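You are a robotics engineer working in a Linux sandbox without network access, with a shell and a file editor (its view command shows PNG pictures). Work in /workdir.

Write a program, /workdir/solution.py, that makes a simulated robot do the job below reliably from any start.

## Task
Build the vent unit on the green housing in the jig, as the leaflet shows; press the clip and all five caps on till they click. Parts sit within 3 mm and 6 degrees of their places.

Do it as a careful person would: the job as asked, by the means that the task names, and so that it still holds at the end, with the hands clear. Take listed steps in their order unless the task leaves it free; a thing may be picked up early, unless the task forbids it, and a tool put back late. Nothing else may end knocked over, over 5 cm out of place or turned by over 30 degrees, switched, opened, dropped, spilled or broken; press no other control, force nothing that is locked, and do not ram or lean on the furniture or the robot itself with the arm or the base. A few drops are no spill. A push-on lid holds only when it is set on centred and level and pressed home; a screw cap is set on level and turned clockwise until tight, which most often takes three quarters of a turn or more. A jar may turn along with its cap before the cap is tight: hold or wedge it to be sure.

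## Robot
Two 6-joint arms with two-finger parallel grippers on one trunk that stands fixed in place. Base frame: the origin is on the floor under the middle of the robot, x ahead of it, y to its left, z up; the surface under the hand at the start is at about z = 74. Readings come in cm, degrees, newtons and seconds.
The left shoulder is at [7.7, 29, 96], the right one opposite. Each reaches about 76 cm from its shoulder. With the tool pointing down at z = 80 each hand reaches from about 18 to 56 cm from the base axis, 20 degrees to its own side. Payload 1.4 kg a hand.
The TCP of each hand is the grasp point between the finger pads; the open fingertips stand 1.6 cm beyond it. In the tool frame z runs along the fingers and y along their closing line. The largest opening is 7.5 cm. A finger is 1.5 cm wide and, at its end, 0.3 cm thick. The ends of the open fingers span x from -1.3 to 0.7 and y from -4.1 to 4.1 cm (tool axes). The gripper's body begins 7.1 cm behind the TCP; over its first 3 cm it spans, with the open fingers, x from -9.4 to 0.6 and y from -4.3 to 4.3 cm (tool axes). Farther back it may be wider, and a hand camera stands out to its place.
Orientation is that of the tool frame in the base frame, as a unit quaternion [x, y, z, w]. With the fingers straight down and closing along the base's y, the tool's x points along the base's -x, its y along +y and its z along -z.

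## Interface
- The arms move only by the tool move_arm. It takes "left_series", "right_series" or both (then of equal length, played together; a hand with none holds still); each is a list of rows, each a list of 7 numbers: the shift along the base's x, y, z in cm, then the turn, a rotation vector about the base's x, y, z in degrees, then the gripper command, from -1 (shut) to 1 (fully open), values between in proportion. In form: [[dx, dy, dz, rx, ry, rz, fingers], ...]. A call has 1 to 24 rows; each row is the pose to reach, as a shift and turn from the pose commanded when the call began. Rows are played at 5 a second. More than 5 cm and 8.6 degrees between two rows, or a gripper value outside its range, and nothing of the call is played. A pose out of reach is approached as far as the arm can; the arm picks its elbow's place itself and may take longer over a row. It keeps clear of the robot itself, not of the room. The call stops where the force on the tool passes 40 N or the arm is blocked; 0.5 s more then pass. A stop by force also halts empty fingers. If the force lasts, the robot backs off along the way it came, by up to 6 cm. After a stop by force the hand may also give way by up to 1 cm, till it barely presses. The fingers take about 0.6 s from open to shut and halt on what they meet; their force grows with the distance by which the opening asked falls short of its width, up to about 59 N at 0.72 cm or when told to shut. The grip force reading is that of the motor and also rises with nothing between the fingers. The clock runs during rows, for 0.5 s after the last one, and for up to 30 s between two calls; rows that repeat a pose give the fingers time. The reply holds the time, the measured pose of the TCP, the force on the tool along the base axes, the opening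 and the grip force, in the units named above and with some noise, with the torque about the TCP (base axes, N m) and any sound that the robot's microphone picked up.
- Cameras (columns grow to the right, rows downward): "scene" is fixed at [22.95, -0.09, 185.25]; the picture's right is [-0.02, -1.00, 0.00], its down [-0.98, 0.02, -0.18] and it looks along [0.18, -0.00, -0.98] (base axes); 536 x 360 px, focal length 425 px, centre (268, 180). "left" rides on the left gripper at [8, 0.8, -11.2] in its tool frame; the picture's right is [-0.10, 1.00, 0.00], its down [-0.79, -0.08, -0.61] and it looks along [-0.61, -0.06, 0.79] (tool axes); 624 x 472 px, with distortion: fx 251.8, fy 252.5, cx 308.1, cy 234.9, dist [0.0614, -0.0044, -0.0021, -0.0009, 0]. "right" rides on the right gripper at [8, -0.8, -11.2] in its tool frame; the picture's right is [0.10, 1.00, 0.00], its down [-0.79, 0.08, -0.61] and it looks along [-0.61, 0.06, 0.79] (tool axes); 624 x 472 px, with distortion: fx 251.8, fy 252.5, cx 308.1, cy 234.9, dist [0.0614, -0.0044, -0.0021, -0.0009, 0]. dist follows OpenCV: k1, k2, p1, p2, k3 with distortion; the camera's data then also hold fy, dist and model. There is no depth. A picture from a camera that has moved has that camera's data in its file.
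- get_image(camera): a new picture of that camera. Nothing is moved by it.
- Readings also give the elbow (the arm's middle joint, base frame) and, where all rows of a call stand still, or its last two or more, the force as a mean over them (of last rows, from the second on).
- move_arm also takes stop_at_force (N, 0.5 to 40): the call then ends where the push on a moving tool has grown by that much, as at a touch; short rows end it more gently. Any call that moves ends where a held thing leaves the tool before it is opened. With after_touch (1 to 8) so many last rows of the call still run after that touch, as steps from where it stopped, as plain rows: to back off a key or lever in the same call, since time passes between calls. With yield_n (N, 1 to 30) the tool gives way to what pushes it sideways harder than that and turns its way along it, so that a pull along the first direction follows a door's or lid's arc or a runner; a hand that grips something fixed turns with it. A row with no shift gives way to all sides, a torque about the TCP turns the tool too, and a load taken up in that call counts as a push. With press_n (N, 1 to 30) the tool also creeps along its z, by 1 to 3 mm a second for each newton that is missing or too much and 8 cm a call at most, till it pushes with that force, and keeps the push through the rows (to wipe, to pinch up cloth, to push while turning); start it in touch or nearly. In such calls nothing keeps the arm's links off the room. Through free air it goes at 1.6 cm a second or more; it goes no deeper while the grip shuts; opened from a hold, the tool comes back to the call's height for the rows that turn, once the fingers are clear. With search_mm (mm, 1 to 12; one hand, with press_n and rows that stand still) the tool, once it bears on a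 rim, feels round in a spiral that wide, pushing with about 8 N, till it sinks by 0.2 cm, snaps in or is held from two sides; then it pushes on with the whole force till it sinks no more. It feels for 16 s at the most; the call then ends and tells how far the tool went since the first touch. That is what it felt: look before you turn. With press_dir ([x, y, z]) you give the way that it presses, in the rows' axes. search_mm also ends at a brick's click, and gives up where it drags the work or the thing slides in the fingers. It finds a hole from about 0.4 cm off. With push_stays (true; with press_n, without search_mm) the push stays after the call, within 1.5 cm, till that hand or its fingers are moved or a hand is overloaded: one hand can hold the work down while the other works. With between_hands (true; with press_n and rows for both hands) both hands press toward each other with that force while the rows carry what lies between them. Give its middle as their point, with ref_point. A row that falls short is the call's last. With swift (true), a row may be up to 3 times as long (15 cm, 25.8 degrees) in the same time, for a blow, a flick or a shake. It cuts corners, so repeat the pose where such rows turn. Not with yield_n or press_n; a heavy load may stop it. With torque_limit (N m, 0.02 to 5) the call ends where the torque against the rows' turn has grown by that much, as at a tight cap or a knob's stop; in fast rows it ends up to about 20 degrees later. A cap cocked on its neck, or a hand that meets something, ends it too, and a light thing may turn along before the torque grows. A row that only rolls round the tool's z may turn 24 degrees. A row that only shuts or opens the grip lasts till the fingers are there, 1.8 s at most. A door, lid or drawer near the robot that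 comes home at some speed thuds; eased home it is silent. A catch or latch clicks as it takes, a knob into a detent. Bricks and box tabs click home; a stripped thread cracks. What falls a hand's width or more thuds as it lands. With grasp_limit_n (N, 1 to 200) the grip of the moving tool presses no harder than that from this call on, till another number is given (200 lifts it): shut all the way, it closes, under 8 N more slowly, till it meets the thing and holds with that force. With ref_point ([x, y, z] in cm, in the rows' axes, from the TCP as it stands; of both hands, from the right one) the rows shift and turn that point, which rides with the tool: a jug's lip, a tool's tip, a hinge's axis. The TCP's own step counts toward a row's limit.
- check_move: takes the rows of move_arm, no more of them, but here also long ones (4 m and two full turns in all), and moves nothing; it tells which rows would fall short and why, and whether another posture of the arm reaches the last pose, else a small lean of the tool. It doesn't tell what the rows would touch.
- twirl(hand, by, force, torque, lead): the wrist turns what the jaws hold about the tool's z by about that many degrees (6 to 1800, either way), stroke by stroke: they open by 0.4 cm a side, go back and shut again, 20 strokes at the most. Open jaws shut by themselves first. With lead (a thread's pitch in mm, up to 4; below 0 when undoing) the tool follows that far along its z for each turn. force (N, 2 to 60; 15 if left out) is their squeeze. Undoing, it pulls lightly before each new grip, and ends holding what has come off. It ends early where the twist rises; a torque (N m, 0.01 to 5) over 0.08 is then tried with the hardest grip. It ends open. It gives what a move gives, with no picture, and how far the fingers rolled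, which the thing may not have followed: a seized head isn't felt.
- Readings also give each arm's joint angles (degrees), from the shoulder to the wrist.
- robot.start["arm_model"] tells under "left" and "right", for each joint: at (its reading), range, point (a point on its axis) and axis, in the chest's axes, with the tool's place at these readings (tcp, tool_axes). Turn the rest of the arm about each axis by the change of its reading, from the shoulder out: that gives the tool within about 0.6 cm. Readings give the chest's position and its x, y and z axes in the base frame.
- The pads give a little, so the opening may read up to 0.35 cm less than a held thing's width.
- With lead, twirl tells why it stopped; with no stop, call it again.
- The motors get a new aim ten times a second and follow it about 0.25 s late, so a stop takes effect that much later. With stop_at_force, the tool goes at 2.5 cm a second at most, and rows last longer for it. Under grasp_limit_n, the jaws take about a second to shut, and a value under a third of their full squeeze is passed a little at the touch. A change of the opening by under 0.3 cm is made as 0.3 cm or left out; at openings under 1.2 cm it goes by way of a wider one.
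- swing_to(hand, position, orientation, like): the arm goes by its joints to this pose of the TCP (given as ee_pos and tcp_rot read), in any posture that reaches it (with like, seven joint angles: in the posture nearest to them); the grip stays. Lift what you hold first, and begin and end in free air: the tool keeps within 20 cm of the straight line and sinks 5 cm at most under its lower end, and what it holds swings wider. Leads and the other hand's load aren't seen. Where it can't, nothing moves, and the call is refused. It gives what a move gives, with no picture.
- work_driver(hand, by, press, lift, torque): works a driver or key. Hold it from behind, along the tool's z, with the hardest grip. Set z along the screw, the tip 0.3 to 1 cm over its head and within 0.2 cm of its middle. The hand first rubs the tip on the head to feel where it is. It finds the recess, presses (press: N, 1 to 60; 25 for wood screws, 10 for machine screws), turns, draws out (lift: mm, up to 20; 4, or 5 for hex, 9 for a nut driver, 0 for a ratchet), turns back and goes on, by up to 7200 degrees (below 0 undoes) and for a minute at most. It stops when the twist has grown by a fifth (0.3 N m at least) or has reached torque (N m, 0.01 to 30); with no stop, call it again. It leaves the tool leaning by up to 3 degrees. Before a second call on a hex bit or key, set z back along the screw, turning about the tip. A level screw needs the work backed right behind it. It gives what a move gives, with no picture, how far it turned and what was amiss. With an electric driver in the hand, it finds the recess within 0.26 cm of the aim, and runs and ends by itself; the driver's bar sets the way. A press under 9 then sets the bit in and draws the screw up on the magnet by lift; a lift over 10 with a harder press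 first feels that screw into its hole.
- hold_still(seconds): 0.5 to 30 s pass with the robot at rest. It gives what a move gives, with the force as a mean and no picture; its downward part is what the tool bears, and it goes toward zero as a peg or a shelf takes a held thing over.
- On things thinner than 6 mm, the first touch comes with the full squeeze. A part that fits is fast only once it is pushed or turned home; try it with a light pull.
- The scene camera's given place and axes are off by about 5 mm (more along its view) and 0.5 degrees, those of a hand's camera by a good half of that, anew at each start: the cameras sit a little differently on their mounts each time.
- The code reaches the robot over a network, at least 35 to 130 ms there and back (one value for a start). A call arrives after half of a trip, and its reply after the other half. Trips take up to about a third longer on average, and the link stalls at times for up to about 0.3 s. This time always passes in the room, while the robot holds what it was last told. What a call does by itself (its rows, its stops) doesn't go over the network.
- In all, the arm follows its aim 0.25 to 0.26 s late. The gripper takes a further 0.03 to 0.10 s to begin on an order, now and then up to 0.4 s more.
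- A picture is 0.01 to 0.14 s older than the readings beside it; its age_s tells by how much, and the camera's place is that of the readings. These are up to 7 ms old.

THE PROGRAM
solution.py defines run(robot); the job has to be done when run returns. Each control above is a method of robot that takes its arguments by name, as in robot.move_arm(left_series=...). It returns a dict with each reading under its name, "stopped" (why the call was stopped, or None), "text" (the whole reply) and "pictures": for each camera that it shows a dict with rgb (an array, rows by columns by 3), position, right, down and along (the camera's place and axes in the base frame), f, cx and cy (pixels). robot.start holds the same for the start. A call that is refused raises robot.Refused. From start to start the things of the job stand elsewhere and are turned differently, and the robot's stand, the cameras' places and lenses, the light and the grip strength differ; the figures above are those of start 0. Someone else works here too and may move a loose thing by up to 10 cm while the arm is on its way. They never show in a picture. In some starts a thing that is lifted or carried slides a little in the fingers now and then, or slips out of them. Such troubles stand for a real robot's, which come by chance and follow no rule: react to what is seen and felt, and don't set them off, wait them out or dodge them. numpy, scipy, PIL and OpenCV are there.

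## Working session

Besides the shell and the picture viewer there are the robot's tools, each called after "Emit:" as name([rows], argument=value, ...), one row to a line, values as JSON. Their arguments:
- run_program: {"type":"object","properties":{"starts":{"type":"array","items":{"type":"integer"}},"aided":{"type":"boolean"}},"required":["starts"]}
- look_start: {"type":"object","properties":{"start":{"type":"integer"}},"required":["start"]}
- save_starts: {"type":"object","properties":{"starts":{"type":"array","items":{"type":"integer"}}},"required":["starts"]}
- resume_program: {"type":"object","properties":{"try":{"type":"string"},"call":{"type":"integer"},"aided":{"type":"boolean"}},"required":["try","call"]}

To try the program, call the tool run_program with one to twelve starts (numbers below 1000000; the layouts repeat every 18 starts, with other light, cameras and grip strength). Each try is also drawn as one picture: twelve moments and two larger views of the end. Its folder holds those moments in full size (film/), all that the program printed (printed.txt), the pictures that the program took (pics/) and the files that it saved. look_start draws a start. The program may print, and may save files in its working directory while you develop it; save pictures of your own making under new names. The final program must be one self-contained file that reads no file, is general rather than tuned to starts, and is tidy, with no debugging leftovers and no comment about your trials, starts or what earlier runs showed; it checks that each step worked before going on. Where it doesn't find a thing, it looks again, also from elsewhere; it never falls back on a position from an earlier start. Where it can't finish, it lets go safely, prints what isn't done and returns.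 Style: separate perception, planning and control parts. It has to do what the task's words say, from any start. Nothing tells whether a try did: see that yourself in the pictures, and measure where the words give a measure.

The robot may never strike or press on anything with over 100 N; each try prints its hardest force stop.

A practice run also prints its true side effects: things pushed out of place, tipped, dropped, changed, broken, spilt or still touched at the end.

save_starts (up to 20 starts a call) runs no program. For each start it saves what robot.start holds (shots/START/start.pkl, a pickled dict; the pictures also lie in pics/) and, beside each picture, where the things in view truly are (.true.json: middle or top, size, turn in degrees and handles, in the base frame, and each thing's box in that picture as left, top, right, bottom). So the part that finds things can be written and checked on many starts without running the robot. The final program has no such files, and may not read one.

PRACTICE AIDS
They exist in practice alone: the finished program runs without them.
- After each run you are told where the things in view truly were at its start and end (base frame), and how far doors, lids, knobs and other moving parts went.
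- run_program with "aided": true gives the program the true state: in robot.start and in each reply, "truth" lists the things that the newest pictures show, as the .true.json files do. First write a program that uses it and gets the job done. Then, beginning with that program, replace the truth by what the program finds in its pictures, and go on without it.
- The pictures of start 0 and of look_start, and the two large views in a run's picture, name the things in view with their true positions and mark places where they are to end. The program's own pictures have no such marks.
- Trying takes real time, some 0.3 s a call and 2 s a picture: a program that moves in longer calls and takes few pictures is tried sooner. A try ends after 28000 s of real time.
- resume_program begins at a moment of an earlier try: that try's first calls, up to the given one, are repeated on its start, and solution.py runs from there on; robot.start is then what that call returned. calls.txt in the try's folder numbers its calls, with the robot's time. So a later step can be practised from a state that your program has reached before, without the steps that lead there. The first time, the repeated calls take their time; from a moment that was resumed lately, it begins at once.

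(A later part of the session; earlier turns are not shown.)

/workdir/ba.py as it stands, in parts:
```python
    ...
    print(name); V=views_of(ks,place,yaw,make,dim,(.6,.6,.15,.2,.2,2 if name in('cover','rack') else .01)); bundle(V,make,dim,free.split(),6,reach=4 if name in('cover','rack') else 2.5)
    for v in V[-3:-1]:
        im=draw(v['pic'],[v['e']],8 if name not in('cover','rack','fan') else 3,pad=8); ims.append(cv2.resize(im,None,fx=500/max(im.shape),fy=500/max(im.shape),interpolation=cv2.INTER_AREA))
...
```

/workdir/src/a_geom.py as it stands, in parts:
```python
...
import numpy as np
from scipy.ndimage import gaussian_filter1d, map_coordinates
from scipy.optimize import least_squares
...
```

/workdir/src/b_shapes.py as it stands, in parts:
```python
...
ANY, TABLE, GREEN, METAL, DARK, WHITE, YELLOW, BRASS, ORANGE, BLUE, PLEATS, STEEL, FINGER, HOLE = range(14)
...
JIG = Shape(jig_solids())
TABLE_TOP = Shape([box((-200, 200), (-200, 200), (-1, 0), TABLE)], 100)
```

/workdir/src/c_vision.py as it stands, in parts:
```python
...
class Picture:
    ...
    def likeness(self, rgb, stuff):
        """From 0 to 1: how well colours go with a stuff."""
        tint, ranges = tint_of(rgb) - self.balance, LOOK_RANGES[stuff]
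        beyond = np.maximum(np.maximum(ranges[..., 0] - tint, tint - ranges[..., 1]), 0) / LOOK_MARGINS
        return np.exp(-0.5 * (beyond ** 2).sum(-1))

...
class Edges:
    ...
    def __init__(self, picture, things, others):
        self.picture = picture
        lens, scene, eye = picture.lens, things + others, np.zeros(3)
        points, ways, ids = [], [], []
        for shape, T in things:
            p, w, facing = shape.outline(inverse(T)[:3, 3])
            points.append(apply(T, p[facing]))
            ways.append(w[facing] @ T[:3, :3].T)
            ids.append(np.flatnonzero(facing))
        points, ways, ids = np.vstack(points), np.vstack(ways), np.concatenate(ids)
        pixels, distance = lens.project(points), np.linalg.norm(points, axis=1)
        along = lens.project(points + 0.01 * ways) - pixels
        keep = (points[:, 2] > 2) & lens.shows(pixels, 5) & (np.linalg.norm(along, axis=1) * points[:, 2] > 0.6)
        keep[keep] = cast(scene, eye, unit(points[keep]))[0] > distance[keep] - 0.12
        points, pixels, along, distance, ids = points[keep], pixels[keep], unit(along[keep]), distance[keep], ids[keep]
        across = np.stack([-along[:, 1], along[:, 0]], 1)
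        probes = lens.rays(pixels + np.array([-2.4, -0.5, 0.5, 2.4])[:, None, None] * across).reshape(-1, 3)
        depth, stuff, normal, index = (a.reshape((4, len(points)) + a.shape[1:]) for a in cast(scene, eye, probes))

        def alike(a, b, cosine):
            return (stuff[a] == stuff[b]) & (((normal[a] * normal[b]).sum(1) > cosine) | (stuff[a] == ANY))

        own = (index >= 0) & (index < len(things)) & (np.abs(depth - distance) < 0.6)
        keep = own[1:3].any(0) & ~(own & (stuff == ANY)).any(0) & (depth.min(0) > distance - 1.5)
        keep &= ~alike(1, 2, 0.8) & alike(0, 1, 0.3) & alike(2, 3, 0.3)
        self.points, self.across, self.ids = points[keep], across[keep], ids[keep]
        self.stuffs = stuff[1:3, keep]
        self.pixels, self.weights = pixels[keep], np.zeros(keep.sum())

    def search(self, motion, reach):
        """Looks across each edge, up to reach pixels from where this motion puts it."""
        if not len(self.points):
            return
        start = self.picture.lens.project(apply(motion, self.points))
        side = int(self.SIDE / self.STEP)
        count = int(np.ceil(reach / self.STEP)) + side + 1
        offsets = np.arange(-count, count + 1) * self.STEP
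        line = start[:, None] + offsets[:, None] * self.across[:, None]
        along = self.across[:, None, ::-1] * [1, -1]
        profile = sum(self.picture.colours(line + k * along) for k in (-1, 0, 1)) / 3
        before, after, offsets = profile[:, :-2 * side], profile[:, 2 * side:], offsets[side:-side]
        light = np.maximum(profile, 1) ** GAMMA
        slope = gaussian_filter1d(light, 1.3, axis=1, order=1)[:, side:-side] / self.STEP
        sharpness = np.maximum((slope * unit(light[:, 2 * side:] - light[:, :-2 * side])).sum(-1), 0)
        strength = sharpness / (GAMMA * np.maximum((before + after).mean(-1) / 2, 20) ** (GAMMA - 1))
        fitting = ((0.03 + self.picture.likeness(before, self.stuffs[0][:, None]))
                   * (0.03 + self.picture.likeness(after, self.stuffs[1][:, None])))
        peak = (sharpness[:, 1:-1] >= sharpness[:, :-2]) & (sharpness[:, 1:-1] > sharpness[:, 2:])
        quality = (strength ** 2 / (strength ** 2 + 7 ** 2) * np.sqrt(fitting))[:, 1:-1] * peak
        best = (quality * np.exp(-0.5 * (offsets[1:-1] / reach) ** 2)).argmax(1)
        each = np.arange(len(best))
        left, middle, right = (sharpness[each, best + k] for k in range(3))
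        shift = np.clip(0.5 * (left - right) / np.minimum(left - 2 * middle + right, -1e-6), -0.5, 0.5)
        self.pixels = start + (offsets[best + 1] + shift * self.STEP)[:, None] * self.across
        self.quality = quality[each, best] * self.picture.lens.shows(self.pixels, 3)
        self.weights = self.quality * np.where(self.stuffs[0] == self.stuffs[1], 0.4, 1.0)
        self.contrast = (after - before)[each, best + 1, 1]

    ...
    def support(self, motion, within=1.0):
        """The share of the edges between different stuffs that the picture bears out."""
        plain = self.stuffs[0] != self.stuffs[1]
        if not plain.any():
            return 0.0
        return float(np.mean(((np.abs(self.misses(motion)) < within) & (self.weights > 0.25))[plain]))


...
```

View /workdir/v/a.png

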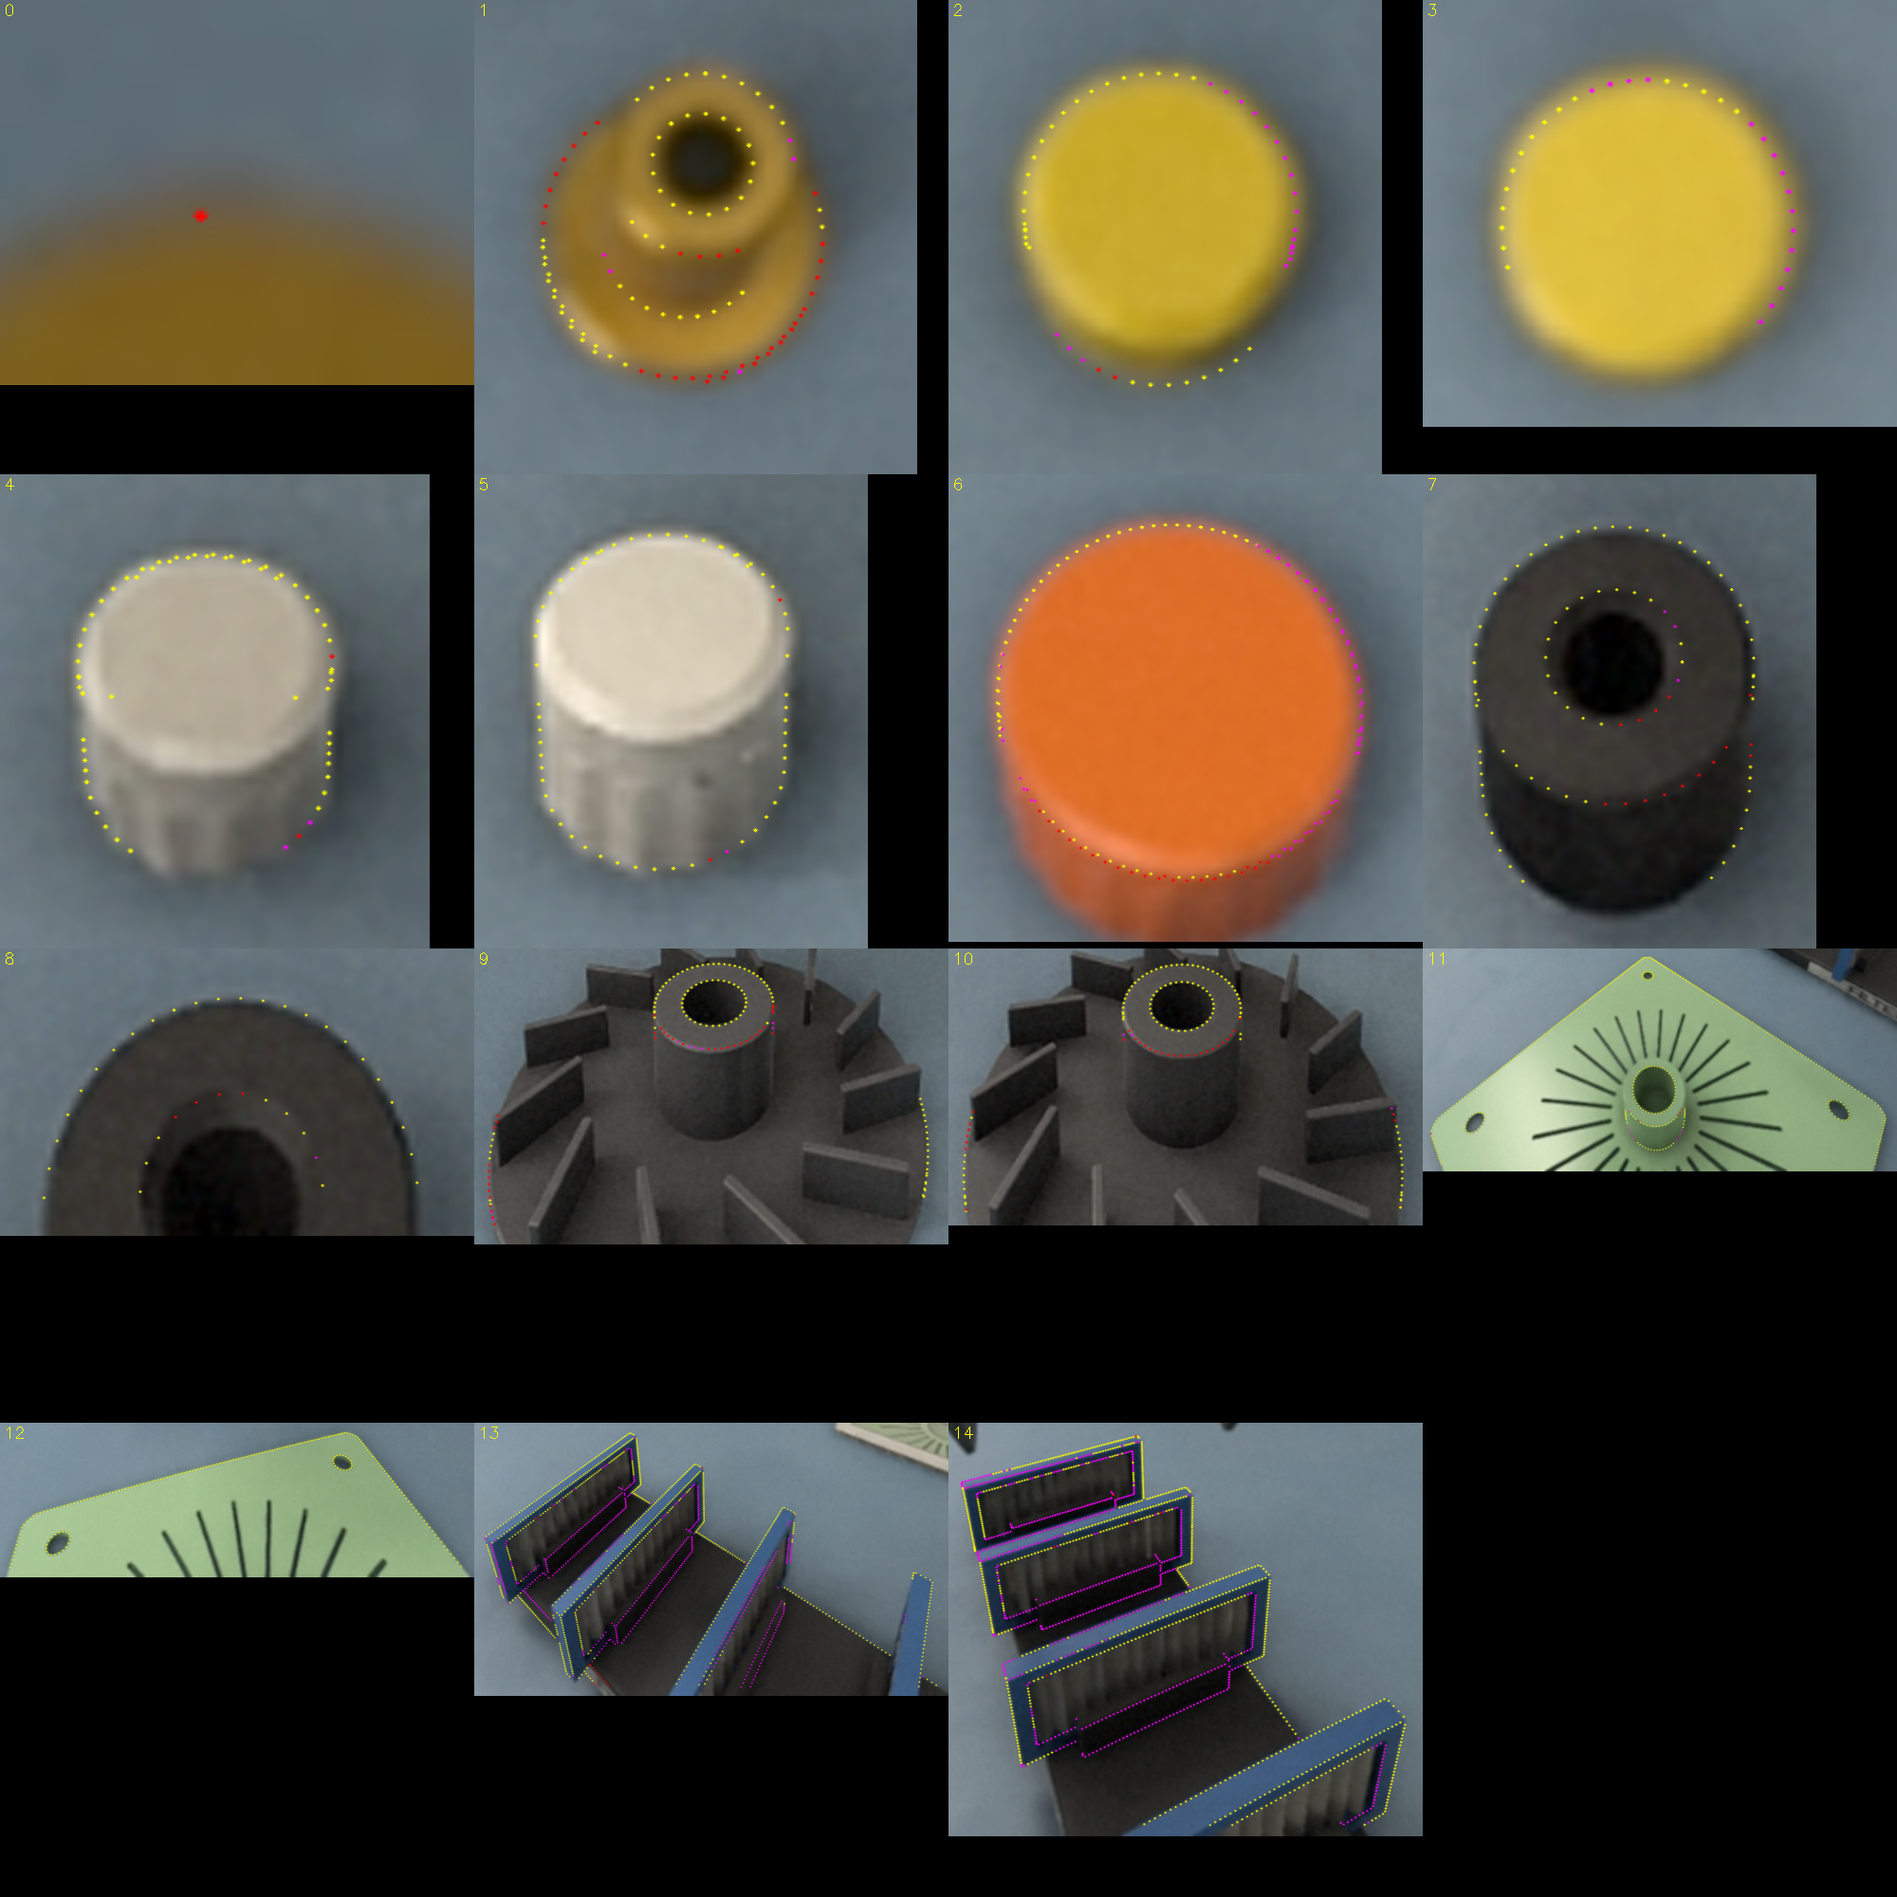

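```bash
cd /workdir && python3 - <<'E'
s=open('src/b_shapes.py').read()
s=s.replace("(-200, 200), (-1, 0), TABLE)","(-200, 200), (-2, -1), TABLE)")
open('src/b_shapes.py','w').write(s)
s=open('src/c_vision.py').read()
s=s.replace('''        keep &= ~alike(1, 2, 0.8) & alike(0, 1, 0.3) & alike(2, 3, 0.3)
''','''        clean = alike(0, 1, 0.3) & alike(2, 3, 0.3)
        border = (stuff[1] != stuff[2]) & (stuff[0] == stuff[1]) & (stuff[2] == stuff[3])
        keep &= border | (clean & ~alike(1, 2, 0.8))
        self.trust = np.where(border & clean, 1.0, 0.4)[keep]
''')
s=s.replace('''        self.weights = self.quality * np.where(self.stuffs[0] == self.stuffs[1], 0.4, 1.0)
''','''        self.weights = self.quality * self.trust
''')
s=s.replace("(self.weights > 0.25))[plain]","(self.quality > 0.25))[plain]")
s=s.replace("self.pixels, self.weights = pixels[keep], np.zeros(keep.sum())","self.pixels, self.quality, self.weights = pixels[keep], 0 * self.trust, 0 * self.trust")
s=s.replace('''        fitting = ((0.03 + self.picture.likeness(before, self.stuffs[0][:, None]))
                   * (0.03 + self.picture.likeness(after, self.stuffs[1][:, None])))
''','''        like_before, like_after = (
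            maximum_filter1d(self.picture.likeness(profile, stuff[:, None]), 4, axis=1, origin=origin)
            for stuff, origin in zip(self.stuffs, (1, -2)))
        fitting = (0.03 + like_before[:, :-2 * side]) * (0.03 + like_after[:, 2 * side:])
''')
s=s.replace("+ side + 1\n","+ side + 2\n")
open('src/c_vision.py','w').write(s)
s=open('src/a_geom.py').read()
s=s.replace("gaussian_filter1d, map_coordinates","gaussian_filter1d, map_coordinates, maximum_filter1d")
open('src/a_geom.py','w').write(s)
from scipy.ndimage import maximum_filter1d
import numpy as np
a=np.zeros(10);a[5]=1
print(maximum_filter1d(a,4,origin=1),maximum_filter1d(a,4,origin=-2))
E
sed -i "s/for v in V\[-3:-1\]/for v in V[-3:-1][:2 if name not in('cover','rack') else 0]/; s/500\/max/400\/max/g" ba.py; python3 ba.py
```

```text
[0. 0. 0. 0. 0. 1. 1. 1. 1. 0.] [0. 0. 1. 1. 1. 1. 0. 0. 0. 0.]
bush
    0 0.65 [-0.16  0.02 -0.14  0.01 -0.03  0.  ]
    15 0.97 [-0.06 -0.05 -0.   -0.02  0.02  0.  ]
    16 0.96 [-0.03  0.04 -0.05  0.01 -0.01  0.  ]
    17 1.00 [-0.19  0.04 -0.01 -0.   -0.   -0.  ]
    18 0.78 [-0.11 -0.02 -0.12  0.01 -0.04 -0.  ]
    19 0.88 [ 0.08  0.02 -0.1   0.   -0.01 -0.  ]
mad 0.435 t=0.239, r=0.580, h=2.464, bore=0.323 {} dz [-0.15  0.1   0.13  0.   -0.09 -0.05]
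clip
    15 0.88 [-0.06 -0.03  0.    0.   -0.    0.  ]
    19 0.72 [-0.02  0.08 -0.08 -0.   -0.   -0.  ]
    20 0.68 [-0.15  0.14 -0.04 -0.    0.    0.  ]
    21 0.90 [-0.03  0.1  -0.09 -0.    0.    0.  ]
mad 0.276 t=0.801(±0.03), r=0.780(±0.22), h=0.950(±0.22) {} dz [ 0.01 -0.07 -0.05 -0.04]
cap
    39 0.90 [ 0.03  0.08 -0.08 -0.   -0.01  0.  ]
    40 0.95 [ 0.17  0.09 -0.1  -0.01 -0.    0.  ]
    41 0.89 [ 0.13  0.09 -0.03 -0.01 -0.03 -0.  ]
mad 0.227 t=1.190, r=0.680(±0.22), h=1.336 {} dz [-0.02  0.05  0.09]
dust
    13 0.87 [ 0.03 -0.16 -0.45 -0.01  0.02  0.  ]
    14 0.86 [ 0.14 -0.11 -0.15  0.   -0.01  0.  ]
mad 0.180 t=1.297, r=1.654(±0.22), h=1.367 {} dz [-0.09  0.02]
damper
    46 0.95 [-0.02 -0.18  0.06 -0.01 -0.   -0.  ]
    47 0.92 [ 0.1  -0.04 -0.08 -0.   -0.02 -0.  ]
    48 0.70 [ 0.05 -0.07  0.01  0.    0.   -0.  ]
    49 0.96 [-0.19 -0.03  0.05 -0.    0.   -0.  ]
mad 0.183 h=1.193, bore=0.441 {} dz [ 0.06  0.   -0.    0.06]
fan
    42 0.95 [ 0.13 -0.09 -0.08 -0.13  0.01  0.  ]
    43 0.88 [ 0.1   0.11 -0.04 -0.09  0.02 -0.  ]
    44 0.94 [ 0.09 -0.1  -0.07 -0.08 -0.03  0.  ]
    45 0.95 [ 0.03  0.05 -0.1  -0.09  0.    0.  ]
mad 0.267 t=0.182, r=1.183, h=2.165, bore=0.640 {} dz [0.06 0.05 0.04 0.05]
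cover
    19 0.90 [ 0.29 -0.3  -0.14 -0.1   0.04  0.53]
    22 0.98 [ 0.12  0.07  0.14  0.01 -0.13  0.51]
    23 0.99 [ 0.15  0.08  0.13 -0.07 -0.42  0.56]
    24 1.00 [ 0.06  0.12  0.09  0.04 -0.06  0.08]
    25 0.99 [ 0.01 -0.    0.12 -0.07 -0.12  0.24]
mad 0.085 cut=0.334, t=0.139, r=1.295, h=1.941, bore=0.893, pin=5.596, hole=0.375 {} dz [0.16 0.11 0.11 0.11 0.12]
rack
    26 0.70 [ 0.06 -0.01  0.02  0.13  0.14 -0.15]
    27 0.77 [ 0.03  0.03  0.09 -0.01  0.13 -0.13]
    28 0.78 [-0.01  0.14  0.01 -0.04  0.01  0.11]
    29 0.80 [ 0.    0.27  0.1   0.11 -0.02  0.06]
    30 0.76 [-0.05 -0.01 -0.06  0.38  0.16 -0.02]
    31 0.68 [ 0.03  0.02  0.08  0.3   0.05 -0.09]
    32 0.84 [-0.15  0.18  0.02  0.14  0.08  0.06]
mad 0.157 x=3.486, y=8.879, top=1.121, t=0.251, z0=1.186, z1=4.688, wl=3.701, w0=1.800, w1=4.279, rl=2.497(±0.22), rw=0.688, rt=2.304 {} dz [0.04 0.03 0.04 0.01 0.04 0.02 0.02]
```

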